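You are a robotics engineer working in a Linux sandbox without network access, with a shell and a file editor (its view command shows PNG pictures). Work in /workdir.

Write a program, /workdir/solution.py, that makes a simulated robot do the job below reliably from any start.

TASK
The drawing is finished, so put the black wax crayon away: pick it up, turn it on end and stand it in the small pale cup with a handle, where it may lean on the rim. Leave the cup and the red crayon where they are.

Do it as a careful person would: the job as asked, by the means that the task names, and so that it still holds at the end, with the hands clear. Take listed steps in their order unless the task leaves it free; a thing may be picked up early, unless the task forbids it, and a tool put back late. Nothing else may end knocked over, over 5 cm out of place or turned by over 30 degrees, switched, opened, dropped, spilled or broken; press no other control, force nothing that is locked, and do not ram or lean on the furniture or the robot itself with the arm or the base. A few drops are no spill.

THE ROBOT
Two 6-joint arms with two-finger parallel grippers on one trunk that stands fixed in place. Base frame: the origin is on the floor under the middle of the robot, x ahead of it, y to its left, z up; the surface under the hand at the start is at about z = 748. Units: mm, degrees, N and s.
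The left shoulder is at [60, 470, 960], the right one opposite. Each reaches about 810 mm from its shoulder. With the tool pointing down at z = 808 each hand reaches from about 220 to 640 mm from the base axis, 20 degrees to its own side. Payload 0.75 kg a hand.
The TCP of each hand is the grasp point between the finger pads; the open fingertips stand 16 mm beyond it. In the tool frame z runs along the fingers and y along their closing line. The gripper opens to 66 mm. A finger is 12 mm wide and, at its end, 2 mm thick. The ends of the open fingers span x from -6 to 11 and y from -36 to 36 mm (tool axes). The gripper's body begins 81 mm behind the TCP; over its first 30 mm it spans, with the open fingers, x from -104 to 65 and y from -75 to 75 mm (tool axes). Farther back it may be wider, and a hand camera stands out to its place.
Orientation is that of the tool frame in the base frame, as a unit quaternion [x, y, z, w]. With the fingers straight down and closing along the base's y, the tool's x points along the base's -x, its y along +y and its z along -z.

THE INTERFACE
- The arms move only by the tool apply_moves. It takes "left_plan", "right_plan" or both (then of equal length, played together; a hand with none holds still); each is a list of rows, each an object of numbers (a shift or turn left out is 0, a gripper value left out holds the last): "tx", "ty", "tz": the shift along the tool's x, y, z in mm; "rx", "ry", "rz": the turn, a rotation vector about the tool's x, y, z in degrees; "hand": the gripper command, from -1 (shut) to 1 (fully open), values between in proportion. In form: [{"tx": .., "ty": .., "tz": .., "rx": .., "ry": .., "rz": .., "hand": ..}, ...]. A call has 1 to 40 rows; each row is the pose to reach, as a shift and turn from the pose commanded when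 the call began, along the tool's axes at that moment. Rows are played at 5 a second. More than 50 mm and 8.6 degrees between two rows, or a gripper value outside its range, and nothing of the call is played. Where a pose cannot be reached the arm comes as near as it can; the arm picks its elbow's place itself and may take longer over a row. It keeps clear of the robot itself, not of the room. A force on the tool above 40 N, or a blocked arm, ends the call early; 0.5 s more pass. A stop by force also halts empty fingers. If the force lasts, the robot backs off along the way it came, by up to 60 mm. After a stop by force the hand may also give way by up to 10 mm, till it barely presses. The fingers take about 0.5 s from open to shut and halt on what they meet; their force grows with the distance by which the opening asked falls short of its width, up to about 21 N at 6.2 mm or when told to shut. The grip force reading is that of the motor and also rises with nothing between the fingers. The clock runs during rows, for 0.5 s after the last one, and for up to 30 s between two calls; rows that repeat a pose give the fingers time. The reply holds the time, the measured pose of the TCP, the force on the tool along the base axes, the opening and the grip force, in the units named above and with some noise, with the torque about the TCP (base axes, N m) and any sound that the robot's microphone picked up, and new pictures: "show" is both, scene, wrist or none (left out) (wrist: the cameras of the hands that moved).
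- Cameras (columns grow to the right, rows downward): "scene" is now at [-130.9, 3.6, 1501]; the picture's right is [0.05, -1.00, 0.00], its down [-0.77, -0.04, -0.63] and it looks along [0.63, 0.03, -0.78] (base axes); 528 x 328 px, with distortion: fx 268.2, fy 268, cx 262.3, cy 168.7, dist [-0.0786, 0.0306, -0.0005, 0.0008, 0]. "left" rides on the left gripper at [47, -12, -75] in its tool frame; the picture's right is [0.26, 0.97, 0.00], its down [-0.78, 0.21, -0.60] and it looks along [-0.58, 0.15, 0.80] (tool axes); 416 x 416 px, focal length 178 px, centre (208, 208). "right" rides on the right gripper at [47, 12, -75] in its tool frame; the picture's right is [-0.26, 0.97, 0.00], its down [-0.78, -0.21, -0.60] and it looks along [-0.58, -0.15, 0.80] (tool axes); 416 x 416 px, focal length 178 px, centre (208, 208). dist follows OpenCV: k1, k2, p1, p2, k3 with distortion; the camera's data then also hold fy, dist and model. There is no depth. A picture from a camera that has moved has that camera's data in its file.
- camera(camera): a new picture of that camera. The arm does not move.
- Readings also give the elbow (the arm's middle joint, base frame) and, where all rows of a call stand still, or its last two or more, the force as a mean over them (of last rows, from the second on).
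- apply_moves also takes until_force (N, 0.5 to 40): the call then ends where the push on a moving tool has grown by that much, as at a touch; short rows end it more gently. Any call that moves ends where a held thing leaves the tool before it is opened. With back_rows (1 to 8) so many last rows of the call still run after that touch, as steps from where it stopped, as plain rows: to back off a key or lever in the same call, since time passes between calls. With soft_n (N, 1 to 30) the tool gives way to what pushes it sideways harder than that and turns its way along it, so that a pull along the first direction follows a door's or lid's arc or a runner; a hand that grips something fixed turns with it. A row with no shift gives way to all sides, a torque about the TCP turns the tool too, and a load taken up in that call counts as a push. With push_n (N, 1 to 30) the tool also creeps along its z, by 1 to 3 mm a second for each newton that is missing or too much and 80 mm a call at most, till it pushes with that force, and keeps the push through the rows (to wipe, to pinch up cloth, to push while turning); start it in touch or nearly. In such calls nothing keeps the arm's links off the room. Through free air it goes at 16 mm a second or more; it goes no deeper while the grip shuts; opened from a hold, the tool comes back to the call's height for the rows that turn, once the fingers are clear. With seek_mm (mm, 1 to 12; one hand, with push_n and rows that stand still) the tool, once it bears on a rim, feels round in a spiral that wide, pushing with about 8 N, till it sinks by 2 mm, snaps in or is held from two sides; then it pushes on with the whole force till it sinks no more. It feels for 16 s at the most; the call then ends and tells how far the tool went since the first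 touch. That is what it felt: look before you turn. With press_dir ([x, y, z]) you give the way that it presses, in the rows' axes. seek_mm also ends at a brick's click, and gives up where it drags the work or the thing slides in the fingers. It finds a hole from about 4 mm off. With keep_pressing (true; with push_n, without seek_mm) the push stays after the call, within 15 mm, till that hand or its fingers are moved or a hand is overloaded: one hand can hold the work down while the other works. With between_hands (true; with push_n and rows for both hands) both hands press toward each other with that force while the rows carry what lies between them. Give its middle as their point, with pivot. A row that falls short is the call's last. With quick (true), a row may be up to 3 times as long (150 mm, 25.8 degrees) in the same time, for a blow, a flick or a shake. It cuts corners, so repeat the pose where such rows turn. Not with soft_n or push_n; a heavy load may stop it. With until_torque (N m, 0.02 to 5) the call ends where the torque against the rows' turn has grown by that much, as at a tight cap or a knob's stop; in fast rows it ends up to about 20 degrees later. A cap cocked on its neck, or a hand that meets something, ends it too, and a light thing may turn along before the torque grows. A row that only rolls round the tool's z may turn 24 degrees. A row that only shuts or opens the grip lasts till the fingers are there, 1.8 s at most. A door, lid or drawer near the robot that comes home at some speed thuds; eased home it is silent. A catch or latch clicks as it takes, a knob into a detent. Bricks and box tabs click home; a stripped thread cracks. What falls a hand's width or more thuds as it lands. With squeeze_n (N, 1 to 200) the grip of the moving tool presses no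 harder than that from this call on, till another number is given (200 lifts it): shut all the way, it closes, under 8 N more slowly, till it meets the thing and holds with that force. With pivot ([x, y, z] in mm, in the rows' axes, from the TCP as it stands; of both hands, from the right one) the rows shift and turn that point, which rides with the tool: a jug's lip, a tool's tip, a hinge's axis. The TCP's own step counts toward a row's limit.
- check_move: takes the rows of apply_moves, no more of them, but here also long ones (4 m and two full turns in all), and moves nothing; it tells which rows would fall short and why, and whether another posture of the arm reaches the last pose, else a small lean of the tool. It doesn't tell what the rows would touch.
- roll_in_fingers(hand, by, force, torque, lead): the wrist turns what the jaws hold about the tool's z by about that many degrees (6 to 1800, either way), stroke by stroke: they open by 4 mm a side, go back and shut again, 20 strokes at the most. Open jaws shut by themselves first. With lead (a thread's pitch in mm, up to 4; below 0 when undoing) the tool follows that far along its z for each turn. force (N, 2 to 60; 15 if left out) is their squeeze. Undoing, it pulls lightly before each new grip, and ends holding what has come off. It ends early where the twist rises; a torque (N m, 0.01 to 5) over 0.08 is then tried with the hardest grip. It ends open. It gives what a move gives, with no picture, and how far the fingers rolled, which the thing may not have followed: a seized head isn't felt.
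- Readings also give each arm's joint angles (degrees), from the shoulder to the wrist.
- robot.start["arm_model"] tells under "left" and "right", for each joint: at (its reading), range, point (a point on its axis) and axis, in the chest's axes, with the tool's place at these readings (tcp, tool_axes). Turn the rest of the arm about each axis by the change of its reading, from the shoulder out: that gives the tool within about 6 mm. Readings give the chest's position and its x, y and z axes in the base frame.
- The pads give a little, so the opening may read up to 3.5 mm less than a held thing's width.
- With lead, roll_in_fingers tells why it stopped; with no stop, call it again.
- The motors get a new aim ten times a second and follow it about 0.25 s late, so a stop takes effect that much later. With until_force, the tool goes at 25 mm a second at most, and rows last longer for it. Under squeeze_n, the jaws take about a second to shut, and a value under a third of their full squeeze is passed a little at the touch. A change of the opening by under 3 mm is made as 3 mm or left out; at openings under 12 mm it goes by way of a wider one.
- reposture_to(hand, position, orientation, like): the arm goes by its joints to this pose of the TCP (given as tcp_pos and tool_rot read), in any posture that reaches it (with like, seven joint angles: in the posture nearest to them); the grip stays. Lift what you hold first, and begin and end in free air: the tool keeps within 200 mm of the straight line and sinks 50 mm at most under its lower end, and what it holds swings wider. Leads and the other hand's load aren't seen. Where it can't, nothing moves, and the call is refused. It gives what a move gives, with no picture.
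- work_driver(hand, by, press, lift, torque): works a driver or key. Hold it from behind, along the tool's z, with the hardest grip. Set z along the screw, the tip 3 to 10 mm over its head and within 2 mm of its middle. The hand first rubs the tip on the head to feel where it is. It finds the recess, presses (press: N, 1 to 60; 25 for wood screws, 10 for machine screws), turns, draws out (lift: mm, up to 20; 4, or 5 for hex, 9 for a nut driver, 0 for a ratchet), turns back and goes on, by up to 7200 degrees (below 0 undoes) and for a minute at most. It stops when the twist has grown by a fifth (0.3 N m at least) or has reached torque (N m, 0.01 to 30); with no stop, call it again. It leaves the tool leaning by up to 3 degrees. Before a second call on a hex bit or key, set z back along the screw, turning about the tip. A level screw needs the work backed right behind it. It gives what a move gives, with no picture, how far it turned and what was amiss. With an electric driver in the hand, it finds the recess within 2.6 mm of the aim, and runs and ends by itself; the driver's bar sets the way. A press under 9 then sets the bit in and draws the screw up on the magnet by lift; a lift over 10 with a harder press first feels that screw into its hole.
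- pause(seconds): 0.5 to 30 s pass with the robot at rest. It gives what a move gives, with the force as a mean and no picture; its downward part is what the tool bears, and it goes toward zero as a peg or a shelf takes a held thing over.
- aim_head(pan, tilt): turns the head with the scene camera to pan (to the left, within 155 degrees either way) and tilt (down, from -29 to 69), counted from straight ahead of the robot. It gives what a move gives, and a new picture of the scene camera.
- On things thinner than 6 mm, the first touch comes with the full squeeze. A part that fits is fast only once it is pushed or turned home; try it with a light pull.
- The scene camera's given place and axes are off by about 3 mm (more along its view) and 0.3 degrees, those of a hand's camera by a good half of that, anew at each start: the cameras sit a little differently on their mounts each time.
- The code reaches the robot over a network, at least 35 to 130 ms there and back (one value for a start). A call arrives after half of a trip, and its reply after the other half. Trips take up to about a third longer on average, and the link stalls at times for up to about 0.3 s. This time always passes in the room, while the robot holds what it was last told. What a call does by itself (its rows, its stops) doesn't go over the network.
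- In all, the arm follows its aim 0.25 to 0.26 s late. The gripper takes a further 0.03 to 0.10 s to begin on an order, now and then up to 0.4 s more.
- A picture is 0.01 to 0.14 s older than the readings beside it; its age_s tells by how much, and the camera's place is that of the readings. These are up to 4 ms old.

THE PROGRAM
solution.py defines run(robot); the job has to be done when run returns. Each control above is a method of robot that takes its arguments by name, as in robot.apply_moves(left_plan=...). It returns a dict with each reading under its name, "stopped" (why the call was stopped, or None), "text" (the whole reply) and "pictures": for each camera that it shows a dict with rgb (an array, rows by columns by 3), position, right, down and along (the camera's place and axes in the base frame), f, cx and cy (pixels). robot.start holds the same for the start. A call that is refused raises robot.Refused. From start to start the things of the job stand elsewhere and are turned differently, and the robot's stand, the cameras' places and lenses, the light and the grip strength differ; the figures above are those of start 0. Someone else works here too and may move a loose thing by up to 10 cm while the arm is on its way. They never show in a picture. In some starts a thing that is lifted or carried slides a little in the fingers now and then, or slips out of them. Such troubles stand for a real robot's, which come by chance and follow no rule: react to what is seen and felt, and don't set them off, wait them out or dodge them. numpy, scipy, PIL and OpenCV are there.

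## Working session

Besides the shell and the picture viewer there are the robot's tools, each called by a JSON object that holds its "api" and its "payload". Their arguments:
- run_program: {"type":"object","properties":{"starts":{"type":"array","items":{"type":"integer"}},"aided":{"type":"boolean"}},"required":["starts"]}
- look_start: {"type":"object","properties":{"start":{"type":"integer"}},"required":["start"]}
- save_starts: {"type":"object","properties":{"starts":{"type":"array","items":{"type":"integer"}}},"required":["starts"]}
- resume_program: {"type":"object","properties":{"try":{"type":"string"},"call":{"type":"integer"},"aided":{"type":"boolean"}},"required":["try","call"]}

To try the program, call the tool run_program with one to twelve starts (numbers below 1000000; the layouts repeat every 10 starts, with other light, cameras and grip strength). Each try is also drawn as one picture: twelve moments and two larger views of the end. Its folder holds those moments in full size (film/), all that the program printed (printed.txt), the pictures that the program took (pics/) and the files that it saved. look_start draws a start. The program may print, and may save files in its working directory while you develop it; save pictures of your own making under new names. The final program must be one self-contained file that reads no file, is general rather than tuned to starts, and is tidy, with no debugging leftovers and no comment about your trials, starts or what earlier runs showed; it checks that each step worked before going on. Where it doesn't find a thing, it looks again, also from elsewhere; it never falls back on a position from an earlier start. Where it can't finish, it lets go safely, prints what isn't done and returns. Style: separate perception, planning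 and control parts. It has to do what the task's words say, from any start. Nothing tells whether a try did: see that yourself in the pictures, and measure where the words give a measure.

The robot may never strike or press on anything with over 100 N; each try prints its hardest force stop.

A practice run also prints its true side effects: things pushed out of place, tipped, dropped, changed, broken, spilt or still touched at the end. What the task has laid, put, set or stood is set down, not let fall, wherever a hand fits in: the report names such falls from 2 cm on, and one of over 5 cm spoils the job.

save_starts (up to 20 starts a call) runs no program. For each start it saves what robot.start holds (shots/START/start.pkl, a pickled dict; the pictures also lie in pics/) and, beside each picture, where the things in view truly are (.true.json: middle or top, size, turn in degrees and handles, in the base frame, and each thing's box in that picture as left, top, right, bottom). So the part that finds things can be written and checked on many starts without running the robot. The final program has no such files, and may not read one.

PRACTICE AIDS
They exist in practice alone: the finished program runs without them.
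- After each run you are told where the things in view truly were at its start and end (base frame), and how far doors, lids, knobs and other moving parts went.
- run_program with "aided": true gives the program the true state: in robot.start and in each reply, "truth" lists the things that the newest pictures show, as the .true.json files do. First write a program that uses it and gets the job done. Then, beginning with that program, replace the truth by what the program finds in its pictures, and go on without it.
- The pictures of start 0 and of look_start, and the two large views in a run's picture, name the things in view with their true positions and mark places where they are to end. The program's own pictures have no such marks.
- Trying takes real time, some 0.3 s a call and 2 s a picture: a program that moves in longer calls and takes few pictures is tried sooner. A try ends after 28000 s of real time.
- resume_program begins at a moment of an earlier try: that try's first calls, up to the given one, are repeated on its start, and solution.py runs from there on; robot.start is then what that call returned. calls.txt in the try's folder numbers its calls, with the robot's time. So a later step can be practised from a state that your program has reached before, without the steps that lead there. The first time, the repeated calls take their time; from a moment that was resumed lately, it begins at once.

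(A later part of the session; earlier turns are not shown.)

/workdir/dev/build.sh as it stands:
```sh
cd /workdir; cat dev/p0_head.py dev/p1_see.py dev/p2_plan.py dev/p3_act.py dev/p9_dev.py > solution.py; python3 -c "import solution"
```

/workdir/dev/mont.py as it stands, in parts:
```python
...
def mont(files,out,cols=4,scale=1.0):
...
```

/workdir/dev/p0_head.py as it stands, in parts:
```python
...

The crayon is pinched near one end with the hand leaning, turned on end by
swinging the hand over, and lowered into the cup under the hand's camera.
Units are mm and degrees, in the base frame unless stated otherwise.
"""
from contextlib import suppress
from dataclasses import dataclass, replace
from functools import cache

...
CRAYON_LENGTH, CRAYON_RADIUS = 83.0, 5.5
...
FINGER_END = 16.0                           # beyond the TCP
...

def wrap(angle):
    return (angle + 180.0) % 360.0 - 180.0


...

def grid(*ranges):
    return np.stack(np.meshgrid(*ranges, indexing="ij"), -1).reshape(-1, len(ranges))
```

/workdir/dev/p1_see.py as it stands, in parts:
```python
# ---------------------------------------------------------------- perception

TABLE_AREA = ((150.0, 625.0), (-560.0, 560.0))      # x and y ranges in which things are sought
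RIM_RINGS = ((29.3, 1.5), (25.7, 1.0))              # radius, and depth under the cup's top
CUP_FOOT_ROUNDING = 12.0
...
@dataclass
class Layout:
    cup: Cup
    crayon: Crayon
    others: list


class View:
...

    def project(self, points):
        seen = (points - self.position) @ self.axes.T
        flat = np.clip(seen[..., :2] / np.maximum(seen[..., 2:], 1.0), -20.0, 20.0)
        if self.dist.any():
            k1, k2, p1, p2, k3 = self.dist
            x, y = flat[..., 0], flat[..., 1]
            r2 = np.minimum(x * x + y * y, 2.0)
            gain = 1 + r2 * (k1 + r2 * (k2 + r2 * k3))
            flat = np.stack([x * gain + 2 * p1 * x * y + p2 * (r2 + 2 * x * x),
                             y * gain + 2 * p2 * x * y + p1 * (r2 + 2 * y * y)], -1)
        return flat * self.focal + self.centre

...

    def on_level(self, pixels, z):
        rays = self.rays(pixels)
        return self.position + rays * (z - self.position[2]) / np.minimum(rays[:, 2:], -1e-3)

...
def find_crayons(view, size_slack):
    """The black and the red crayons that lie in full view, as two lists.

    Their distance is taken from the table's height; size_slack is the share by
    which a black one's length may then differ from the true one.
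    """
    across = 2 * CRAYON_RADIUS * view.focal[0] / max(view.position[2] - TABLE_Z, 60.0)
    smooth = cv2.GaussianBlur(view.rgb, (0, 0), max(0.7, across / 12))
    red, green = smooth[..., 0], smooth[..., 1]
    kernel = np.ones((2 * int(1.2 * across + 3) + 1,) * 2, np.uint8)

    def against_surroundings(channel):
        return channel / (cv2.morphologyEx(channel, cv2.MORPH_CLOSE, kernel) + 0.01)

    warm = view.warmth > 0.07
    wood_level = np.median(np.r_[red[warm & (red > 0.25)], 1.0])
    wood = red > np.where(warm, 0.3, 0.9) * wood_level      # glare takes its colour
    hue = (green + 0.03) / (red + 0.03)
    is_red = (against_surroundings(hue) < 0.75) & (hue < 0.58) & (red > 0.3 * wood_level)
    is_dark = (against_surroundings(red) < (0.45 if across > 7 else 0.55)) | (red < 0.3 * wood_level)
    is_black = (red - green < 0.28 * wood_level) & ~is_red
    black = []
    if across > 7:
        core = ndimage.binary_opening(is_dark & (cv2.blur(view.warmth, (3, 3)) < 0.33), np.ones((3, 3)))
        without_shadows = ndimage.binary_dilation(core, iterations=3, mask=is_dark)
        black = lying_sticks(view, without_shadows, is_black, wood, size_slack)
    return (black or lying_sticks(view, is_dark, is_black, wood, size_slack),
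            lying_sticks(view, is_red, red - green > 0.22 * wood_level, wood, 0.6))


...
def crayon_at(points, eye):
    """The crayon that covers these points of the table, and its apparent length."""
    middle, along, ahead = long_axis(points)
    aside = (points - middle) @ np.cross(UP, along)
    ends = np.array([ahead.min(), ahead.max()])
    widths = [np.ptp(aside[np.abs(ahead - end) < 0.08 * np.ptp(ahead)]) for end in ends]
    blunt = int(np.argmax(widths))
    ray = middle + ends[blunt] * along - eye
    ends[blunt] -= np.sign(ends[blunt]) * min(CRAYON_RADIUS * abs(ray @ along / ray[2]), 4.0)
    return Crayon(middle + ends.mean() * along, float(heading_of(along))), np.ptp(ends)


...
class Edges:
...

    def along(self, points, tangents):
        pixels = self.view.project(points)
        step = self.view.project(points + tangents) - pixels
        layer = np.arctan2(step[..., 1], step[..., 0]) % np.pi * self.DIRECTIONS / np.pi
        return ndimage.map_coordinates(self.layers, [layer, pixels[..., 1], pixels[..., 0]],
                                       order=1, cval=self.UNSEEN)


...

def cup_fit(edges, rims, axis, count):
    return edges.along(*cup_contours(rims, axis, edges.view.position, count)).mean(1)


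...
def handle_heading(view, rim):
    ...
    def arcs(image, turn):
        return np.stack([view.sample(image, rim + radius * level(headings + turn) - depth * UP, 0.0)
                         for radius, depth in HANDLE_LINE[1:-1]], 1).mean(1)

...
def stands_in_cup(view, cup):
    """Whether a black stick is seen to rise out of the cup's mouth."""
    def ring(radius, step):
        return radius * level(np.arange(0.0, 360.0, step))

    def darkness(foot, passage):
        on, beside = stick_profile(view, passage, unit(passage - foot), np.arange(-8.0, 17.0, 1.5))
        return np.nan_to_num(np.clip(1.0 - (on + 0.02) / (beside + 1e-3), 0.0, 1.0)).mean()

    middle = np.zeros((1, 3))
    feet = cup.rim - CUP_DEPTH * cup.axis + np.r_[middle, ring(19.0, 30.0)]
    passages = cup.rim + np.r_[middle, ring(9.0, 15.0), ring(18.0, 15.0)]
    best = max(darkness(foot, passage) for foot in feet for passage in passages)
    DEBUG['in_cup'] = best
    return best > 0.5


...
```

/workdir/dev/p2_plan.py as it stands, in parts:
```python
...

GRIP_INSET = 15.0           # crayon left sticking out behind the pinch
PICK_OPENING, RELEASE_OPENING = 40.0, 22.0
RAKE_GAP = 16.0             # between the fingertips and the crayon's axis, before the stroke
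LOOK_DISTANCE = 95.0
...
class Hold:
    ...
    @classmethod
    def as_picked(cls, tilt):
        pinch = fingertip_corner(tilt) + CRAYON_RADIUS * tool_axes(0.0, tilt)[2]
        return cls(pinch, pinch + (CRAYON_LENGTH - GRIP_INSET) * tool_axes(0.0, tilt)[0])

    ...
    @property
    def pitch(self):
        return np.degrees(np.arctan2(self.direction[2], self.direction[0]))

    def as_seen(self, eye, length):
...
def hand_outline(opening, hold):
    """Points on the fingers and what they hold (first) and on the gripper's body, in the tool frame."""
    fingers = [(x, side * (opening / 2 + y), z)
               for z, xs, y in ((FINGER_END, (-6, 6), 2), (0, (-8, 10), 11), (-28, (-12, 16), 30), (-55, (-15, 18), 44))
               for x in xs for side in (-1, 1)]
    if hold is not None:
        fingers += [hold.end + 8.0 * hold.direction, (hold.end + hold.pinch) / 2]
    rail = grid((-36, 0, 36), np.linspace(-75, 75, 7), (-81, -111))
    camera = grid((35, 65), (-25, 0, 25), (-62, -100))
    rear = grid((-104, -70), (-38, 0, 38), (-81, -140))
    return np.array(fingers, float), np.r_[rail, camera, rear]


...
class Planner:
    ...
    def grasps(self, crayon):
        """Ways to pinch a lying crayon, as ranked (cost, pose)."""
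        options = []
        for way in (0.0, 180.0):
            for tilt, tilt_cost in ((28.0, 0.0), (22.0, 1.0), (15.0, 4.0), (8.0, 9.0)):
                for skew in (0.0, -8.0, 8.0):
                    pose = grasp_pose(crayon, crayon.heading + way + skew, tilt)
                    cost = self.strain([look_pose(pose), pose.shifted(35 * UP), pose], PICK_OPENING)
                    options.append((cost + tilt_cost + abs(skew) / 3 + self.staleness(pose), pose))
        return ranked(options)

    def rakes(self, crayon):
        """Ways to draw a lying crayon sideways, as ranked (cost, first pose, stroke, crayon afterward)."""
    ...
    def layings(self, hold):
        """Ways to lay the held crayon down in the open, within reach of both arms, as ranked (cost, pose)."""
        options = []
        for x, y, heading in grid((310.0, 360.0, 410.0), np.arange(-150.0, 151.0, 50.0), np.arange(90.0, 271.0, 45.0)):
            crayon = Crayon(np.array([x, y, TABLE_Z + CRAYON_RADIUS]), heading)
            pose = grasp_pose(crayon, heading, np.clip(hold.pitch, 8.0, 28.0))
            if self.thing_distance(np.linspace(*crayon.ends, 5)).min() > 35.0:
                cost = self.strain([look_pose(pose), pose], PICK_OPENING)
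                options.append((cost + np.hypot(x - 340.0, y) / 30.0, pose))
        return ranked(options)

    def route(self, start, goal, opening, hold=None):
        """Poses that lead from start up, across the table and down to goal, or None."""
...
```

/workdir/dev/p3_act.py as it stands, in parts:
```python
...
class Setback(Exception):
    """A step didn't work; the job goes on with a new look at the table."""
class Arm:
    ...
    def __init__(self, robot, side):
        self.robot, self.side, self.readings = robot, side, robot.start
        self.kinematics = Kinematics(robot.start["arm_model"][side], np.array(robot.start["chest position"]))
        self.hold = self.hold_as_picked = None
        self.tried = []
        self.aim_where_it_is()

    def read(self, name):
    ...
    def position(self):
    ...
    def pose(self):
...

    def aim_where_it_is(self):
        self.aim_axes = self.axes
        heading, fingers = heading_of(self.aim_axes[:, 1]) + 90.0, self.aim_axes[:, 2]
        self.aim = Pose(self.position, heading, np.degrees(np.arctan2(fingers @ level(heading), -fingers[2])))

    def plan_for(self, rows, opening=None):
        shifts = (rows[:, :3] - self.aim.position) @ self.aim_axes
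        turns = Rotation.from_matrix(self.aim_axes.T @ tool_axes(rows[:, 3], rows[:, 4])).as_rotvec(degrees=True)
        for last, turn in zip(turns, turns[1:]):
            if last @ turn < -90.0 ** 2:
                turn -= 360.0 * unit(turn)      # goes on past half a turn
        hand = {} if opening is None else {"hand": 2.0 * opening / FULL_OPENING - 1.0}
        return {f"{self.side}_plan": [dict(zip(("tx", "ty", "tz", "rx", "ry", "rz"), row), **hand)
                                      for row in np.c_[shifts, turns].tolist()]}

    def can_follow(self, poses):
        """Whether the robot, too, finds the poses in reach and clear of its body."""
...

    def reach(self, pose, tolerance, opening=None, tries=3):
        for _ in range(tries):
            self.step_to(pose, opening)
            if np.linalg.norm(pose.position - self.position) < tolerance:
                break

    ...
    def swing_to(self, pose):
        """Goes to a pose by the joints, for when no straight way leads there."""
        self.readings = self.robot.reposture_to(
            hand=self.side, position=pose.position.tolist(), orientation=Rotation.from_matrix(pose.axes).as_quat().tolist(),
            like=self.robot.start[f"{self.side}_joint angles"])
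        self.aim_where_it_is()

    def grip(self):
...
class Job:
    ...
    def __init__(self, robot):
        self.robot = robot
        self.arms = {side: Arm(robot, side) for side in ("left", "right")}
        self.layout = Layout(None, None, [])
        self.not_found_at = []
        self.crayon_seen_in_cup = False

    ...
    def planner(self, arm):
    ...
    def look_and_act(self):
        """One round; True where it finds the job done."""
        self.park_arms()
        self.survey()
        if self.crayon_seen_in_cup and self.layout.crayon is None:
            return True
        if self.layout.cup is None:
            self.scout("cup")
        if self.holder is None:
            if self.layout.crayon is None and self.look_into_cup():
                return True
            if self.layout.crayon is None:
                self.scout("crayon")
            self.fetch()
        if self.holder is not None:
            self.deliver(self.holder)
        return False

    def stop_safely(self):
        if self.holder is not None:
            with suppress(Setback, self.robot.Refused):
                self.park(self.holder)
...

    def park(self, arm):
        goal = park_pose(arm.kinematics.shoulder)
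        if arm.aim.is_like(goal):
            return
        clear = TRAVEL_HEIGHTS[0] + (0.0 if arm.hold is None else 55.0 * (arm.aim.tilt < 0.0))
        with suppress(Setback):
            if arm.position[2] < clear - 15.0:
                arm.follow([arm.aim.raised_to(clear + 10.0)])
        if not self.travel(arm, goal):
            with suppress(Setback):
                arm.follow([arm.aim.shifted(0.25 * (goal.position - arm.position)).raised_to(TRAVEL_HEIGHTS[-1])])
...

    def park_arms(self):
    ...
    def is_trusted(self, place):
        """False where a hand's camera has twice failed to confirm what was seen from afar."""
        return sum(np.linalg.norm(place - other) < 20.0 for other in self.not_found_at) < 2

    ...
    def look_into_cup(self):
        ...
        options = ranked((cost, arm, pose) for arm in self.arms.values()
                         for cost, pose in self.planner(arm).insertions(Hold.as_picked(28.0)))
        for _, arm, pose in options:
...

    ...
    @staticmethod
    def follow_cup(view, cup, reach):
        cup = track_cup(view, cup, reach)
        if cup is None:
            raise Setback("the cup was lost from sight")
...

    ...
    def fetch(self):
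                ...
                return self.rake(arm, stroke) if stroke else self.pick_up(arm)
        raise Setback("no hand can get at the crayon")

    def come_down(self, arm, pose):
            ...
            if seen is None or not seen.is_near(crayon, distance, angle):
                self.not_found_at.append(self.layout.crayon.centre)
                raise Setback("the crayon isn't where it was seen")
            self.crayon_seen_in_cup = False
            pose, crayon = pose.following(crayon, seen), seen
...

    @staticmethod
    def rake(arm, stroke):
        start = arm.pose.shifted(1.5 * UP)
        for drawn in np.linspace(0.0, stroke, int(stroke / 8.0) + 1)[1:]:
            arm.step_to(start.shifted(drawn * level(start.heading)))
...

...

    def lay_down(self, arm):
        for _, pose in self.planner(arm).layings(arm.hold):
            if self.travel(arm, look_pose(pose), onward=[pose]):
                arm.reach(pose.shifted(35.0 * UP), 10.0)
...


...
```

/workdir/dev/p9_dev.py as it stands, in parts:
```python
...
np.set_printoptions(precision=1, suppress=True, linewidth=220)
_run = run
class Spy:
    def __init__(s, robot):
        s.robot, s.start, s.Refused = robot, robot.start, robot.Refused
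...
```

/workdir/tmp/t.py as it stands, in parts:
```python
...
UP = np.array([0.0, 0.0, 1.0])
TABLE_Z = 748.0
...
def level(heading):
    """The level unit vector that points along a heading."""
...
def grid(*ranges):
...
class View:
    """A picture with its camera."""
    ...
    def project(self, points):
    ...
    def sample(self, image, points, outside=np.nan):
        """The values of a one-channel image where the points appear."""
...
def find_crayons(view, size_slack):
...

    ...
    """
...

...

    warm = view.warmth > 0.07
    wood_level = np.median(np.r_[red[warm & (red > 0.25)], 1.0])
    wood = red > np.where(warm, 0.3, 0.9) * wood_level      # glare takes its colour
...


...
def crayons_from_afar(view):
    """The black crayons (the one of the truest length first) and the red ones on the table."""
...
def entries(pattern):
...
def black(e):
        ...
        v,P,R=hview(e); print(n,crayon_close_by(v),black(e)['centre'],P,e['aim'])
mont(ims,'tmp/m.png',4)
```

```bash
cd /workdir && cat > dev/t_false.py <<'E'
# features of true and false black sticks in all head pictures
import json
feat=[]
def sides(view,c):
    along=level(c.heading); aside=np.cross(UP,along)
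    orange=view.rgb[...,0]-view.rgb[...,2]
    places=grid(np.arange(200,600,10.),np.arange(-500,500,10.),[TABLE_Z])
    ref=np.nanquantile(view.sample(orange,places),0.6); refw=np.nanquantile(view.sample(view.warmth,places),0.6)
    out=[]
    for s in(-1,1):
        p=c.centre+np.linspace(-30,30,9)[:,None]*along+s*20*aside
        out.append((np.nanmedian(view.sample(orange,p))/ref,np.nanmedian(view.sample(view.warmth,p))/refw))
    return np.array(out).min(0)
cnt=0
for n,e in entries('runs/0*'):
    if e['call']=='aim_head':
        v=View(e['rep']['pictures']['scene']); b,r=crayons_from_afar(v); t=black(e); cnt+=1
        if e['rep'].get('truth') is None: continue
        lying=t is not None and t['centre'][2]<760
        hit=False
        for c in b:
            ok=lying and np.linalg.norm(c.centre-t['centre'])<20; hit|=ok
            f=sides(v,c); feat.append((ok,*f))
            if not ok: print('false',n,c.centre,round(c.heading),f*100)
        if lying and not hit: print('miss',n,t['centre'])
feat=np.array(feat); T=feat[feat[:,0]==1]
print(cnt,len(T),np.sort(T[:,1])[:10]*100,np.sort(T[:,2])[:10]*100)
E
cat dev/p0_head.py dev/p1_see.py dev/p2_plan.py dev/t_log.py dev/t_false.py > tmp/t.py && time python3 tmp/t.py
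```

```text
miss 011/13:16 [228.0, -122.0, 754.0]
miss 013/44:32 [321.0, -20.0, 754.0]
false 013/59:5 [318.4  77.3 753.5] 148 [51.1 65.1]
false 020/107:54 [ 588.4 -549.   753.5] 160 [13.4  9.8]
false 020/107:55 [ 266.2 -536.8  753.5] -180 [ 8.4 19. ]
false 020/107:55 [ 587.5 -550.3  753.5] 155 [13.2  9.4]
275 186 [12.1 12.6 70.8 71.8 71.8 72.4 72.5 72.5 72.6 72.8] [24.3 25.2 53.3 54.1 54.3 54.4 54.5 54.5 54.6 54.7]
real	0m57.751s
user	0m50.188s
sys	0m6.788s
```

```bash
cd /workdir && cat > dev/t_false2.py <<'E'
ims=[]
exec(open('dev/t_false.py').read().split('cnt=0')[0])
for n,e in entries('runs/0*'):
    if e['call']=='aim_head':
        v=View(e['rep']['pictures']['scene']); b,r=crayons_from_afar(v); t=black(e)
        show=[c.centre for c in b if sides(v,c)[0]<0.6]
        if n in('011/13:16','013/44:32'): show.append(np.array(t['centre']))
        for p in show:
            u=v.project(p).astype(int)+40; im=cv2.copyMakeBorder(np.asarray(e['rep']['pictures']['scene']['rgb'])[:,:,::-1],40,40,40,40,0)
            im=cv2.resize(im[u[1]-30:u[1]+30,u[0]-30:u[0]+30],None,fx=5,fy=5,interpolation=cv2.INTER_CUBIC); cv2.putText(im,n,(2,290),0,0.6,(255,255,0),1); ims.append(im); print(n,p,t and t['centre'])
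mont(ims,'tmp/m.png',4,1)
E
cat dev/p0_head.py dev/p1_see.py dev/p2_plan.py dev/t_log.py dev/t_false2.py > tmp/t.py && time python3 tmp/t.py
```

```text
010/19:14 [219.7 -45.7 753.5] [225.0, -38.0, 754.0]
010/19:22 [219.1 -47.5 753.5] [225.0, -38.0, 754.0]
011/13:16 [ 228. -122.  754.] [228.0, -122.0, 754.0]
013/44:32 [321. -20. 754.] [321.0, -20.0, 754.0]
013/59:5 [318.4  77.3 753.5] [306.0, -14.0, 753.0]
020/107:54 [ 588.4 -549.   753.5] [282.0, 127.0, 795.0]
020/107:55 [ 266.2 -536.8  753.5] [282.0, 127.0, 795.0]
020/107:55 [ 587.5 -550.3  753.5] [282.0, 127.0, 795.0]
real	0m41.788s
user	0m40.698s
sys	0m1.104s
```

View /workdir/tmp/m.png

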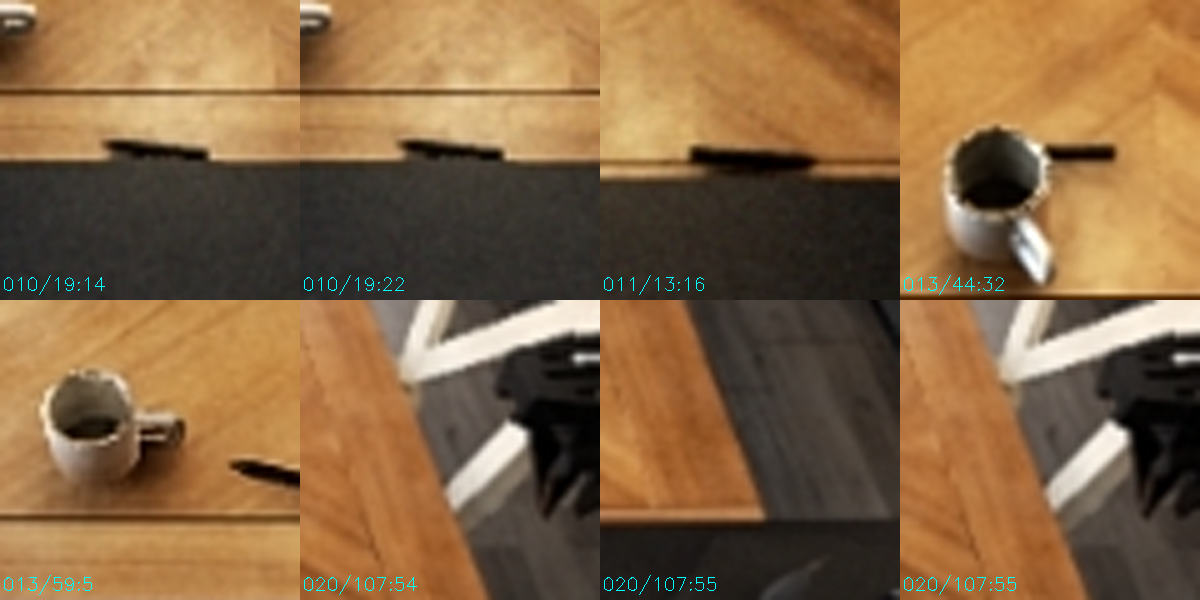

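```bash
cd /workdir && cat dev/t_miss.py; cat dev/p0_head.py dev/p1_see.py dev/p2_plan.py dev/t_log.py dev/t_miss.py > tmp/t.py && python3 tmp/t.py 'runs/0[12]*' > tmp/miss_before.txt; tail -20 tmp/miss_before.txt
python3 - <<'E'
s=open('dev/p1_see.py').read()
s=s.replace("    warm = view.warmth > 0.07\n","    warm = view.warmth > max(0.3 * np.quantile(view.warmth, 0.9), 0.07)\n")
open('dev/p1_see.py','w').write(s)
E
cat dev/p0_head.py dev/p1_see.py dev/p2_plan.py dev/t_log.py dev/t_miss.py > tmp/t.py && python3 tmp/t.py 'runs/0[12]*' > tmp/miss_after.txt; echo AFTER; tail -20 tmp/miss_after.txt
cat dev/p0_head.py dev/p1_see.py dev/p2_plan.py dev/t_log.py dev/t_false.py > tmp/t.py && time python3 tmp/t.py
```

```text
ims=[]; seen={}; tot=0; bad=[]
for n,e in entries(sys.argv[1]):
    if e['call']=='camera' and 'come_down' in e['tag']:
        v,P,R=hview(e); c=crayon_close_by(v); t=black(e); tot+=1
        if t is None: continue
        off=(np.array(t['centre'])-P)@tool_axes(e['aim'][3],0.)
        if abs(off[1])>22 or not 5<off[0]<70: continue
        if c is None or np.linalg.norm(c.centre-t['centre'])>25:
            bad.append(n); k=n.split(':')[0]; seen[k]=seen.get(k,0)+1
            if seen[k]<=2: ims.append(draw(v,n))
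print(tot,len(bad),bad)
if ims: mont(ims[:12],'tmp/m.png',4)
337 23 ['010/13:17', '010/13:23', '010/13:63', '010/13:69', '010/13:109', '010/13:115', '010/13:155', '010/13:161', '010/15:17', '010/15:23', '010/15:63', '010/15:69', '010/15:109', '010/17:17', '010/19:18', '010/26:8', '010/26:14', '010/26:54', '010/26:60', '010/26:100', '010/26:106', '010/26:146', '010/26:152']
AFTER
337 23 ['010/13:17', '010/13:23', '010/13:63', '010/13:69', '010/13:109', '010/13:115', '010/13:155', '010/13:161', '010/15:17', '010/15:23', '010/15:63', '010/15:69', '010/15:109', '010/17:17', '010/19:18', '010/26:8', '010/26:14', '010/26:54', '010/26:60', '010/26:100', '010/26:106', '010/26:146', '010/26:152']
miss 011/13:16 [228.0, -122.0, 754.0]
miss 013/44:32 [321.0, -20.0, 754.0]
false 013/59:5 [318.4  77.3 753.5] 148 [51.1 65.1]
false 020/107:55 [ 587.5 -550.3  753.5] 155 [13.2  9.4]
275 186 [12.1 12.6 70.8 71.8 71.8 72.4 72.5 72.5 72.6 72.8] [24.3 25.2 53.3 54.1 54.3 54.4 54.5 54.5 54.6 54.7]
real	0m53.970s
user	0m52.619s
sys	0m1.456s
```

```bash
cd /workdir && cat > dev/t_moves.py <<'E'
first={};out={}
for n,e in entries('runs/0*'):
    k=n.split(':')[0]; t=black(e)
    if t is None or t['centre'][2]>760: continue
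    if k not in first: first[k]=t; continue
    if k not in out and np.linalg.norm(np.array(t['centre'])-first[k]['centre'])>8 and int(n.split(':')[1])<20: out[k]=(first[k]['centre'],t['centre'],first[k]['yaw'],t['yaw'])
for k,(a,b,ya,yb) in out.items(): print(k,a[:2],b[:2],'d',round(np.linalg.norm(np.array(a)-b)),'r',round(np.hypot(*b[:2])),ya,yb)
print(len(first),len(out))
E
cat dev/p0_head.py dev/p1_see.py dev/p2_plan.py dev/t_log.py dev/t_moves.py > tmp/t.py && python3 tmp/t.py; cat dev/t_mc2.py
```

```text
009/3 [307.0, -81.0] [364.0, -67.0] d 59 r 370 -111.0 -107.0
010/13 [307.0, -80.0] [276.0, -147.0] d 74 r 313 -111.0 -8.0
010/15 [270.0, 131.0] [325.0, 172.0] d 69 r 368 34.0 136.0
010/16 [269.0, -49.0] [322.0, -7.0] d 68 r 322 60.0 148.0
010/17 [384.0, -207.0] [413.0, -267.0] d 67 r 492 124.0 16.0
010/19 [306.0, -13.0] [255.0, -41.0] d 58 r 258 -14.0 173.0
010/21 [376.0, -103.0] [332.0, -159.0] d 71 r 368 47.0 -48.0
011/13 [307.0, -80.0] [228.0, -122.0] d 89 r 259 -111.0 -4.0
011/14 [330.0, -246.0] [394.0, -214.0] d 72 r 448 -69.0 -69.0
011/16 [269.0, -49.0] [267.0, 14.0] d 63 r 267 60.0 30.0
011/20 [301.0, -27.0] [242.0, -46.0] d 62 r 246 77.0 72.0
011/24 [330.0, -246.0] [389.0, -276.0] d 66 r 477 -69.0 106.0
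011/26 [269.0, -49.0] [332.0, -19.0] d 70 r 333 60.0 -11.0
011/29 [306.0, -14.0] [320.0, -64.0] d 52 r 326 -14.0 -7.0
012/32 [457.0, 59.0] [493.0, 117.0] d 68 r 507 -11.0 -20.0
012/33 [307.0, -81.0] [299.0, -102.0] d 22 r 316 -111.0 -117.0
012/36 [269.0, -49.0] [289.0, -91.0] d 47 r 303 60.0 52.0
012/37 [384.0, -207.0] [447.0, -258.0] d 81 r 516 124.0 -164.0
012/40 [301.0, -27.0] [331.0, -100.0] d 79 r 346 77.0 -2.0
013/43 [307.0, -81.0] [295.0, -71.0] d 16 r 303 -111.0 -111.0
013/47 [384.0, -207.0] [383.0, -187.0] d 20 r 426 124.0 118.0
013/52 [457.0, 60.0] [455.0, 23.0] d 37 r 456 -11.0 -11.0
017/53 [307.0, -81.0] [345.0, -29.0] d 64 r 346 -111.0 125.0
017/64 [330.0, -246.0] [387.0, -260.0] d 59 r 466 -69.0 -75.0
020/72 [457.0, 59.0] [434.0, 75.0] d 28 r 440 -11.0 3.0
020/103 [307.0, -81.0] [257.0, -139.0] d 77 r 292 -111.0 -21.0
020/104 [330.0, -246.0] [371.0, -226.0] d 46 r 434 -69.0 -69.0
020/106 [269.0, -49.0] [246.0, -110.0] d 65 r 269 60.0 -36.0
020/109 [306.0, -13.0] [350.0, -42.0] d 53 r 353 -14.0 103.0
85 29
def solve2(lay):
    planners={s:Planner(k,lay) for s,k in K.items()}
    W=ways_to_fetch(planners,lay.crayon)
    for c,side,pose,stroke in W:
        if planners[side].route(park(K[side]),look_pose(pose),66) is None: continue
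        if stroke: return 'rake',c
        hold=Hold.as_picked(pose.tilt)
        for c2,ins in planners[side].insertions(hold):
            if planners[side].route(look_pose(pose),insertion_stages(lay.cup,ins)[0],11,hold) is not None:
                return ('ok' if c<12 else 'tight') if planners[side].route(retreat_poses(ins)[-1],park(K[side]),22) else 'nopark',c
        return 'relay',c
    return 'none',0
rng=np.random.default_rng(int(sys.argv[2])); C=collections.Counter()
for i in range(int(sys.argv[1])):
    L=LAY[i%10]; sh=rng.uniform(60,100)*level(rng.uniform(0,360))
    if i%40<30: L=replace(L,crayon=Crayon(L.crayon.centre+sh,L.crayon.heading+rng.uniform(-90,90))); w='crayon'
    else: L=replace(L,cup=Cup(L.cup.rim+sh,UP,L.cup.handle+rng.uniform(-45,45))); w='cup'
    P=Planner(K['left'],L); gap=P.thing_distance(np.linspace(*L.crayon.ends,9)).min()
    if gap<10 or L.cup.rim[0]<210: continue
    r,c=solve2(L); C[w,r]+=1
    if r not in('ok','tight','rake'): print(i%10,w,r,L.crayon.centre,round(L.crayon.heading),L.cup.rim,round(gap))
print(sorted(C.items()))
```

```bash
cd /workdir && for f in p1_see p2_plan p3_act; do cp dev/$f.py dev/${f}_v020.py; done && python3 - <<'E'
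import re
def sub(path, pairs):
    s=open(path).read()
    for a,b in pairs:
        assert s.count(a)==1,(path,a,s.count(a))
        s=s.replace(a,b)
    s=''.join(l for l in s.splitlines(True) if 'DEBUG' not in l)
    open(path,'w').write(s.rstrip('\n')+'\n')
sub('dev/p1_see.py',[
("""    best = max(darkness(foot, passage) for foot in feet for passage in passages)
""",""),
("    return best > 0.5\n","    return any(darkness(foot, passage) > 0.5 for foot in feet for passage in passages)\n"),
("# ---------------------------------------------------------------- perception\n","\n\n# ---------------------------------------------------------------- perception\n"),
])
sub('dev/p3_act.py',[
("""        if self.holder is not None:
            with suppress(Setback, self.robot.Refused):
                self.park(self.holder)
                self.lay_down(self.holder)
        with suppress(Setback, self.robot.Refused):
            self.park_arms()
""","""        \"\"\"Lays a held crayon down and takes both hands out of the way.\"\"\"
        for _ in range(4):
            with suppress(Setback, self.robot.Refused):
                self.park_arms()
                if self.holder is None:
                    return
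                self.lay_down(self.holder)
"""),
("""        raise Setback("no hand can get at the crayon")
""","""        self.not_found_at.append(self.layout.crayon.centre)
        raise Setback("no hand can get at the crayon")
"""),
('"""False where a hand\'s camera has twice failed to confirm what was seen from afar."""','"""False where a hand has twice failed to get at, or to confirm, what was seen from afar."""'),
("""        self.readings = self.robot.reposture_to(
            hand=self.side, position=pose.position.tolist(), orientation=Rotation.from_matrix(pose.axes).as_quat().tolist(),
            like=self.robot.start[f"{self.side}_joint angles"])
""","""        self.readings = self.robot.reposture_to(
            hand=self.side, position=pose.position.tolist(),
            orientation=Rotation.from_matrix(pose.axes).as_quat().tolist(),
            like=self.robot.start[f"{self.side}_joint angles"])
"""),
])
s=open('dev/p3_act.py').read().replace('not_found_at','failed_at'); open('dev/p3_act.py','w').write(s)
s=open('dev/p9_dev.py').read().replace('_run = run\n','_run = run\nDEBUG = {}\n'); open('dev/p9_dev.py','w').write(s)
E
cat dev/p0_head.py dev/p1_see.py dev/p2_plan.py dev/p3_act.py > tmp/final.py; awk 'length>116{print FILENAME":"FNR": "length": "$0}' dev/p0_head.py dev/p1_see.py dev/p2_plan.py dev/p3_act.py
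python3 -m pyflakes tmp/final.py 2>&1 | head; python3 - <<'E'
import ast,re,collections
s=open('/workdir/tmp/final.py').read(); t=ast.parse(s)
names=set()
for n in ast.walk(t):
    if isinstance(n,(ast.FunctionDef,ast.ClassDef)): names.add(n.name)
    if isinstance(n,ast.Name) and isinstance(n.ctx,ast.Store): names.add(n.id)
    if isinstance(n,ast.Attribute) and isinstance(n.ctx,ast.Store): names.add(n.attr)
    if isinstance(n,ast.alias): names.add(n.asname or n.name)
    if isinstance(n,ast.arg): names.add(n.arg)
print([n for n in names if len(re.findall(r'\b'+n+r'\b',s))<2])
E
```

```text
dev/p1_see.py:100: 118:     root = [(x, y, z) for x in (-15, 18) for y, z in ((2, -48), (18, -28), (34, -28), (44, -48), (44, -72), (6, -72))]
dev/p1_see.py:101: 119:     return [(np.array(part, float) + (0, opening / 2, 0)) * (1, side, 1) for part in (blade, root) for side in (-1, 1)]
dev/p2_plan.py:213: 120:                for z, xs, y in ((FINGER_END, (-6, 6), 2), (0, (-8, 10), 11), (-28, (-12, 16), 30), (-55, (-15, 18), 44))
dev/p2_plan.py:330: 119:         for x, y, heading in grid((310.0, 360.0, 410.0), np.arange(-150.0, 151.0, 50.0), np.arange(90.0, 271.0, 45.0)):
dev/p2_plan.py:369: 118:                     for side, planner in planners.items() for cost, pose, stroke, after in planner.rakes(crayon)[:12]]
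dev/p3_act.py:211: 118:         if route is None or not arm.can_follow(route + [replace(pose, heading=route[-1].heading) for pose in onward]):
dev/p3_act.py:349: 117:         """Brings the crayon's end into the cup stage by stage, steering by the rim; returns the cup as last seen."""
python3.13: No module named pyflakes
[]
```

```bash
cd /workdir && python3 - <<'E'
def sub(path, pairs):
    s=open(path).read()
    for a,b in pairs:
        assert s.count(a)==1,(path,a,s.count(a))
        s=s.replace(a,b)
    open(path,'w').write(s)
sub('dev/p0_head.py',[
('''The crayon is pinched near one end with the hand leaning, turned on end by
swinging the hand over, and lowered into the cup under the hand's camera.
Units are mm and degrees, in the base frame unless stated otherwise.
''','''The crayon is pinched near one end with the hand leaning, turned on end by
swinging the hand over, and lowered into the cup under the hand's camera.

Perception finds the things in pictures, planning chooses poses and paths, and
control moves the arms and checks each step. Units are mm, degrees and N, in
the base frame unless stated otherwise.
'''),
('''def grid(*ranges):
''','''def grid(*ranges):
    """Every combination of values from the ranges, one to a row."""
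'''),
('''def wrap(angle):
''','''def wrap(angle):
    """The same angle between -180 and 180."""
'''),
])
sub('dev/p1_see.py',[
('''    root = [(x, y, z) for x in (-15, 18) for y, z in ((2, -48), (18, -28), (34, -28), (44, -48), (44, -72), (6, -72))]
    return [(np.array(part, float) + (0, opening / 2, 0)) * (1, side, 1) for part in (blade, root) for side in (-1, 1)]
''','''    root = [(x, y, z) for x in (-15, 18)
            for y, z in ((2, -48), (18, -28), (34, -28), (44, -48), (44, -72), (6, -72))]
    return [(np.array(part, float) + (0, opening / 2, 0)) * (1, side, 1)
            for part in (blade, root) for side in (-1, 1)]
'''),
('''class Layout:
    cup''','''class Layout:
    """The cup and the black crayon (None while not found), and the crayons that are to stay put."""
    cup'''),
('''    def project(self, points):
''','''    def project(self, points):
        """The pixels at which the points appear."""
'''),
('''    def on_level(self, pixels, z):
''','''    def on_level(self, pixels, z):
        """The points at that height which appear at the pixels."""
'''),
('''    across = 2 * CRAYON_RADIUS * view.focal[0] / max(view.position[2] - TABLE_Z, 60.0)
    smooth''','''    across = 2 * CRAYON_RADIUS * view.focal[0] / max(view.position[2] - TABLE_Z, 60.0)     # in pixels
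    close_by = across > 7
    smooth'''),
("(0.45 if across > 7 else 0.55)","(0.45 if close_by else 0.55)"),
("    if across > 7:\n","    if close_by:\n"),
('''    blunt = int(np.argmax(widths))
''','''    blunt = int(np.argmax(widths))      # this end's face, seen at a slant, adds to the length
'''),
('''    def along(self, points, tangents):
''','''    def along(self, points, tangents):
        """The strength, from 0 to 1, of edges that run along the tangents where the points appear."""
'''),
('''def cup_fit(edges, rims, axis, count):
''','''def cup_fit(edges, rims, axis, count):
    """How well the edges bear out a cup at each of the rims."""
'''),
])
sub('dev/p2_plan.py',[
('''    fingers = [(x, side * (opening / 2 + y), z)
               for z, xs, y in ((FINGER_END, (-6, 6), 2), (0, (-8, 10), 11), (-28, (-12, 16), 30), (-55, (-15, 18), 44))
               for x in xs for side in (-1, 1)]
''','''    sections = ((FINGER_END, (-6, 6), 2), (0, (-8, 10), 11), (-28, (-12, 16), 30), (-55, (-15, 18), 44))
    fingers = [(x, side * (opening / 2 + thickness), z)
               for z, edges, thickness in sections for x in edges for side in (-1, 1)]
'''),
('''        for x, y, heading in grid((310.0, 360.0, 410.0), np.arange(-150.0, 151.0, 50.0), np.arange(90.0, 271.0, 45.0)):
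''','''        for x, y, heading in grid((310.0, 360.0, 410.0), np.linspace(-150, 150, 7), np.linspace(90, 270, 5)):
'''),
('''                    for side, planner in planners.items() for cost, pose, stroke, after in planner.rakes(crayon)[:12]]
''','''                    for side, planner in planners.items()
                    for cost, pose, stroke, after in planner.rakes(crayon)[:12]]
'''),
('''    def as_picked(cls, tilt):
''','''    def as_picked(cls, tilt):
        """The hold on a crayon taken from the table by a hand with that tilt."""
'''),
('''    def pitch(self):
''','''    def pitch(self):
        """The crayon's angle from the tool's x toward the fingertips."""
'''),
('''GRIP_INSET = 15.0           # crayon left sticking out behind the pinch
''','''GRIP_INSET = 15.0           # crayon left sticking out behind the pinch
PICK_TILT = 28.0            # of the hand on the table, where there is room for it
'''),
("((28.0, 0.0), (22.0, 1.0), (15.0, 4.0), (8.0, 9.0))","((PICK_TILT, 0.0), (22.0, 1.0), (15.0, 4.0), (8.0, 9.0))"),
("np.clip(hold.pitch, 8.0, 28.0)","np.clip(hold.pitch, 8.0, PICK_TILT)"),
])
sub('dev/p3_act.py',[
("Hold.as_picked(28.0)","Hold.as_picked(PICK_TILT)"),
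('''        if route is None or not arm.can_follow(route + [replace(pose, heading=route[-1].heading) for pose in onward]):
            return False
''','''        if route is None:
            return False
        if not arm.can_follow(route + [replace(pose, heading=route[-1].heading) for pose in onward]):
            return False
'''),
('''"""Brings the crayon's end into the cup stage by stage, steering by the rim; returns the cup as last seen."""''',
 '''"""Brings the crayon's end into the cup by stages, steering by the rim; returns the cup as last seen."""'''),
('''    def aim_where_it_is(self):
''','''    def aim_where_it_is(self):
        """Takes the measured pose for the commanded one, as the robot does after a stop."""
'''),
('''    def plan_for(self, rows, opening=None):
''','''    def plan_for(self, rows, opening=None):
        """The rows of a path as the robot takes them: relative to the commanded pose."""
'''),
('''    def reach(self, pose, tolerance, opening=None, tries=3):
''','''    def reach(self, pose, tolerance, opening=None, tries=3):
        """Steps to a pose until the readings put the hand within the tolerance of it."""
'''),
('''    def park(self, arm):
''','''    def park(self, arm):
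        """Lifts the hand over the things and takes it to its side of the table."""
'''),
('''    def follow_cup(view, cup, reach):
''','''    def follow_cup(view, cup, reach):
        """The cup within reach of where the hand's camera last saw it."""
'''),
('''    def rake(arm, stroke):
''','''    def rake(arm, stroke):
        """Draws the fingertips along the table, rolling the crayon ahead of them."""
'''),
('''    def lay_down(self, arm):
''','''    def lay_down(self, arm):
        """Lays the held crayon on the table, clear of the other things."""
'''),
("        self.failed_at = []\n","        self.failed_at = []             # places of sightings that came to nothing\n"),
("        self.tried = []\n","        self.tried = []                 # poses that plans have already used\n"),
])
E
cat > dev/final.sh <<'E'
cd /workdir; cat dev/p0_head.py dev/p1_see.py dev/p2_plan.py dev/p3_act.py > solution.py; python3 -c "import solution"
E
sh dev/final.sh; grep -nE "DEBUG|pickle|open\(|truth|start [0-9]|trial|run 0" solution.py; awk 'length>116' solution.py | wc -l; wc -l solution.py; sed -n 50,75p solution.py; grep -n -B4 -A3 "^# ----" solution.py
```

```text
0
1212 solution.py
def axis_turn(old, new):
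    """The smaller turn between two headings of a thing whose ends count alike."""
    return wrap(2 * (new - old)) / 2


def grid(*ranges):
    """Every combination of values from the ranges, one to a row."""
    return np.stack(np.meshgrid(*ranges, indexing="ij"), -1).reshape(-1, len(ranges))


# ---------------------------------------------------------------- perception

TABLE_AREA = ((150.0, 625.0), (-560.0, 560.0))      # x and y ranges in which things are sought
RIM_RINGS = ((29.3, 1.5), (25.7, 1.0))              # radius, and depth under the cup's top
CUP_FOOT_ROUNDING = 12.0
HANDLE_LINE = ((42, 11), (50, 10), (57, 14), (60, 22), (57, 31), (50, 38))   # likewise


@dataclass
class Crayon:
    """A crayon that lies on the table."""
    centre: np.ndarray
    heading: float

    @property
    def ends(self):
56-    """Every combination of values from the ranges, one to a row."""
57-    return np.stack(np.meshgrid(*ranges, indexing="ij"), -1).reshape(-1, len(ranges))
58-
59-
60:# ---------------------------------------------------------------- perception
61-
62-TABLE_AREA = ((150.0, 625.0), (-560.0, 560.0))      # x and y ranges in which things are sought
63-RIM_RINGS = ((29.3, 1.5), (25.7, 1.0))              # radius, and depth under the cup's top
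--
444-    passages = cup.rim + np.r_[middle, ring(9.0, 15.0), ring(18.0, 15.0)]
445-    return any(darkness(foot, passage) > 0.5 for foot in feet for passage in passages)
446-
447-
448:# ------------------------------------------------------------------ planning
449-
450-GRIP_INSET = 15.0           # crayon left sticking out behind the pinch
451-PICK_TILT = 28.0            # of the hand on the table, where there is room for it
--
818-                    for cost, pose, stroke, after in planner.rakes(crayon)[:12]]
819-    return ranked(options)
820-
821-
822:# ------------------------------------------------------------------- control
823-
824-ROUNDS = 14                 # of looking at the table and acting on what is seen
825-ROWS_PER_CALL = 24
```

```bash
cd /workdir && python3 - <<'E'
s=open('dev/p1_see.py').read()
a='''CUP_FOOT_ROUNDING = 12.0
HANDLE_LINE = ((42, 11), (50, 10), (57, 14), (60, 22), (57, 31), (50, 38))   # likewise
'''
b='''HANDLE_LINE = ((50, 10), (57, 14), (60, 22), (57, 31))      # likewise
CUP_FOOT_ROUNDING = 12.0
'''
assert a in s; s=s.replace(a,b).replace("HANDLE_LINE[1:-1]","HANDLE_LINE"); open('dev/p1_see.py','w').write(s)
E
cat dev/p0_head.py dev/p1_see.py dev/p2_plan.py dev/p3_act.py dev/p8_hooks.py dev/p9_dev.py > solution.py; python3 -c "import solution"
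```

```text
(no output)
```

{"api": "run_program", "payload": {"starts": [43,44,45,46,47,48,49,51,52,54,59,61], "aided": true}}

```text
start 43: the program ran to its end; ended at 142 s after 102 calls; force stops 0; side effects: none; picture: runs/021_start43/film.png
truly, at the start (base frame, mm): wax crayon middle [307.0, -81.0, 753.0], turned -111.0 degrees; espresso cup top [458.0, -12.0, 755.0], turned -63.0 degrees; espresso cup middle [466.0, -27.0, 777.0], turned -63.0 degrees; wax crayon middle [471.0, -251.0, 753.0], turned -170.0 degrees
truly, at the end (base frame, mm): wax crayon middle [461.0, -14.0, 788.0], turned 120.0 degrees; espresso cup top [458.0, -12.0, 755.0], turned -62.0 degrees; wax crayon middle [471.0, -251.0, 753.0], turned -170.0 degrees
HOOK lay
Looking again: the crayon isn't where it was seen.
The black crayon stands in the cup.

start 44: the program ran to its end; ended at 148 s after 96 calls; force stops 0; side effects: none; picture: runs/021_start44/film.png
truly, at the start (base frame, mm): wax crayon middle [330.0, -246.0, 753.0], turned -69.0 degrees; espresso cup top [277.0, 10.0, 755.0], turned -150.0 degrees; espresso cup middle [262.0, 1.0, 777.0], turned -150.0 degrees; wax crayon middle [340.0, -328.0, 753.0], turned -170.0 degrees; mixed bouquet middle [771.0, -40.0, 1038.0], turned 90.0 degrees
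truly, at the end (base frame, mm): wax crayon middle [272.0, 22.0, 794.0], turned 82.0 degrees; espresso cup top [277.0, 9.0, 755.0], turned -150.0 degrees; wax crayon middle [340.0, -328.0, 753.0], turned -170.0 degrees
HOOK drop_travel
Looking again: the crayon has left the fingers.
The black crayon stands in the cup.

start 45: the program ran to its end; ended at 67 s after 44 calls; force stops 0; side effects: none; picture: runs/021_start45/film.png
truly, at the start (base frame, mm): wax crayon middle [270.0, 131.0, 753.0], turned 34.0 degrees; espresso cup top [376.0, 91.0, 755.0], turned 24.0 degrees; wax crayon middle [340.0, -92.0, 753.0], turned -170.0 degrees; espresso cup middle [392.0, 98.0, 777.0], turned 24.0 degrees; cut glass vase middle [770.0, -55.0, 866.0], turned 90.0 degrees
truly, at the end (base frame, mm): wax crayon middle [374.0, 79.0, 792.0], turned -33.0 degrees; espresso cup top [376.0, 91.0, 755.0], turned 24.0 degrees; espresso cup middle [392.0, 98.0, 777.0], turned 24.0 degrees; wax crayon middle [340.0, -92.0, 753.0], turned -170.0 degrees
HOOK drop_cup
Looking again: the crayon has left the fingers.
The black crayon stands in the cup.

start 46: the program ran to its end; ended at 121 s after 86 calls; force stops 0; side effects: none; picture: runs/021_start46/film.png
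truly, at the start (base frame, mm): wax crayon middle [269.0, -49.0, 753.0], turned 60.0 degrees; espresso cup top [403.0, 84.0, 755.0], turned 22.0 degrees; wax crayon middle [390.0, -165.0, 753.0], turned -170.0 degrees; espresso cup middle [419.0, 90.0, 777.0], turned 22.0 degrees
truly, at the end (base frame, mm): wax crayon middle [419.0, 81.0, 796.0], turned 33.0 degrees; espresso cup top [403.0, 84.0, 755.0], turned 22.0 degrees; wax crayon middle [390.0, -165.0, 753.0], turned -170.0 degrees; espresso cup middle [419.0, 90.0, 777.0], turned 22.0 degrees
HOOK swing
Looking again: the crayon isn't where it was seen.
Looking again: the cup was lost from sight.
The black crayon stands in the cup.

start 47: the program ran to its end; ended at 106 s after 70 calls; force stops 0; side effects: none; picture: runs/021_start47/film.png
truly, at the start (base frame, mm): wax crayon middle [384.0, -207.0, 753.0], turned 124.0 degrees; espresso cup top [286.0, 110.0, 755.0], turned 147.0 degrees; wax crayon middle [340.0, -293.0, 753.0], turned -170.0 degrees; espresso cup middle [271.0, 120.0, 777.0], turned 147.0 degrees; cut glass vase middle [770.0, -5.0, 866.0], turned 90.0 degrees
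truly, at the end (base frame, mm): wax crayon middle [287.0, 121.0, 797.0], turned -123.0 degrees; espresso cup top [286.0, 110.0, 755.0], turned 147.0 degrees; wax crayon middle [340.0, -293.0, 753.0], turned -170.0 degrees; espresso cup middle [271.0, 120.0, 777.0], turned 147.0 degrees
HOOK wrongcup
Looking again: the crayon isn't where it was seen.
Looking again: the cup isn't where it was seen.
The black crayon stands in the cup.

start 48: the program ran to its end; ended at 113 s after 74 calls; force stops 0; side effects: none; picture: runs/021_start48/film.png
truly, at the start (base frame, mm): wax crayon middle [375.0, 50.0, 753.0], turned -135.0 degrees; espresso cup top [356.0, 210.0, 755.0], turned -19.0 degrees; wax crayon middle [340.0, -52.0, 753.0], turned -170.0 degrees; espresso cup middle [373.0, 204.0, 777.0], turned -19.0 degrees; cut glass vase middle [770.0, -5.0, 866.0], turned 90.0 degrees
truly, at the end (base frame, mm): wax crayon middle [355.0, 214.0, 788.0], turned 148.0 degrees; espresso cup middle [373.0, 204.0, 777.0], turned -19.0 degrees
HOOK turn
Looking again: the cup was lost from sight.
The black crayon stands in the cup.

start 49: the program ran to its end; ended at 112 s after 78 calls; force stops 0; side effects: none; picture: runs/021_start49/film.png
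truly, at the start (base frame, mm): wax crayon middle [306.0, -14.0, 753.0], turned -14.0 degrees; espresso cup top [328.0, 117.0, 755.0], turned -92.0 degrees; espresso cup middle [327.0, 100.0, 777.0], turned -92.0 degrees; wax crayon middle [309.0, -301.0, 753.0], turned -170.0 degrees
truly, at the end (base frame, mm): wax crayon middle [328.0, 132.0, 794.0], turned -163.0 degrees; wax crayon middle [309.0, -301.0, 753.0], turned -170.0 degrees; espresso cup middle [327.0, 100.0, 777.0], turned -92.0 degrees
HOOK drop_lift
Looking again: the crayon has left the fingers.
The black crayon stands in the cup.

start 51: the program ran to its end; ended at 126 s after 88 calls; force stops 0; side effects: none; picture: runs/021_start51/film.png
truly, at the start (base frame, mm): wax crayon middle [376.0, -103.0, 753.0], turned 47.0 degrees; espresso cup top [248.0, 45.0, 755.0], turned -120.0 degrees; wax crayon middle [343.0, -301.0, 753.0], turned -170.0 degrees; espresso cup middle [239.0, 30.0, 777.0], turned -120.0 degrees
truly, at the end (base frame, mm): wax crayon middle [235.0, 56.0, 797.0], turned -25.0 degrees; espresso cup top [248.0, 45.0, 755.0], turned -120.0 degrees; wax crayon middle [343.0, -301.0, 753.0], turned -170.0 degrees
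HOOK drop_cup1
Looking again: the crayon has left the fingers.
The black crayon stands in the cup.

start 52: the program ran to its end; ended at 137 s after 99 calls; force stops 0; side effects: none; picture: runs/021_start52/film.png
truly, at the start (base frame, mm): wax crayon middle [457.0, 60.0, 753.0], turned -11.0 degrees; espresso cup top [387.0, 352.0, 755.0], turned -103.0 degrees; espresso cup middle [383.0, 335.0, 777.0], turned -103.0 degrees
truly, at the end (base frame, mm): wax crayon middle [392.0, 336.0, 797.0], turned -137.0 degrees; espresso cup top [387.0, 352.0, 755.0], turned -103.0 degrees; espresso cup middle [383.0, 335.0, 777.0], turned -103.0 degrees; wax crayon middle [340.0, -78.0, 753.0], turned -170.0 degrees
HOOK lay
Looking again: the crayon isn't where it was seen.
The black crayon stands in the cup.

start 54: the program ran to its end; ended at 78 s after 59 calls; force stops 0; side effects: none; picture: runs/021_start54/film.png
truly, at the start (base frame, mm): wax crayon middle [330.0, -246.0, 753.0], turned -69.0 degrees; espresso cup top [277.0, 10.0, 755.0], turned -150.0 degrees; espresso cup middle [262.0, 1.0, 777.0], turned -150.0 degrees; wax crayon middle [340.0, -328.0, 753.0], turned -170.0 degrees
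truly, at the end (base frame, mm): wax crayon middle [271.0, 25.0, 797.0], turned 20.0 degrees; espresso cup top [277.0, 10.0, 755.0], turned -150.0 degrees; wax crayon middle [340.0, -328.0, 753.0], turned -170.0 degrees
HOOK swing_hold
Looking again: hook.
The black crayon stands in the cup.

start 59: the program ran to its end; ended at 459 s after 227 calls; force stops 0; side effects: espresso cup tipped; espresso cup was pushed out of place; picture: runs/021_start59/film.png
truly, at the start (base frame, mm): wax crayon middle [306.0, -14.0, 753.0], turned -14.0 degrees; espresso cup top [328.0, 117.0, 755.0], turned -92.0 degrees; espresso cup middle [327.0, 100.0, 777.0], turned -92.0 degrees; wax crayon middle [309.0, -301.0, 753.0], turned -170.0 degrees
truly, at the end (base frame, mm): wax crayon middle [406.0, 42.0, 754.0], turned -46.0 degrees; espresso cup top [298.0, 126.0, 778.0], turned -77.0 degrees; wax crayon middle [309.0, -301.0, 753.0], turned -170.0 degrees; espresso cup middle [280.0, 106.0, 770.0], turned -77.0 degrees
HOOK drop_travel
Looking again: the crayon has left the fingers.
Looking again: no hand can get at the crayon.
Looking again: no hand can get at the crayon.
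Looking again: the crayon wasn't found.
Looking again: the cup isn't where it was seen.
Looking again: the cup isn't where it was seen.
Looking again: the cup isn't where it was seen.
Looking again: the cup isn't where it was seen.
Looking again: the cup isn't where it was seen.
Looking again: the cup isn't where it was seen.
Looking again: the cup was lost from sight.
Looking again: the cup isn't where it was seen.
Looking again: the cup isn't where it was seen.
Looking again: the cup isn't where it was seen.
Not done: the black crayon doesn't stand in the cup.

start 61: the program ran to its end; ended at 94 s after 68 calls; force stops 0; side effects: none; picture: runs/021_start61/film.png
truly, at the start (base frame, mm): wax crayon middle [376.0, -103.0, 753.0], turned 47.0 degrees; espresso cup top [248.0, 45.0, 755.0], turned -120.0 degrees; espresso cup middle [239.0, 30.0, 777.0], turned -120.0 degrees; wax crayon middle [343.0, -301.0, 753.0], turned -170.0 degrees
truly, at the end (base frame, mm): wax crayon middle [245.0, 59.0, 794.0], turned -139.0 degrees; espresso cup top [248.0, 45.0, 755.0], turned -120.0 degrees; wax crayon middle [343.0, -301.0, 753.0], turned -170.0 degrees
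HOOK turn
The black crayon stands in the cup.
```

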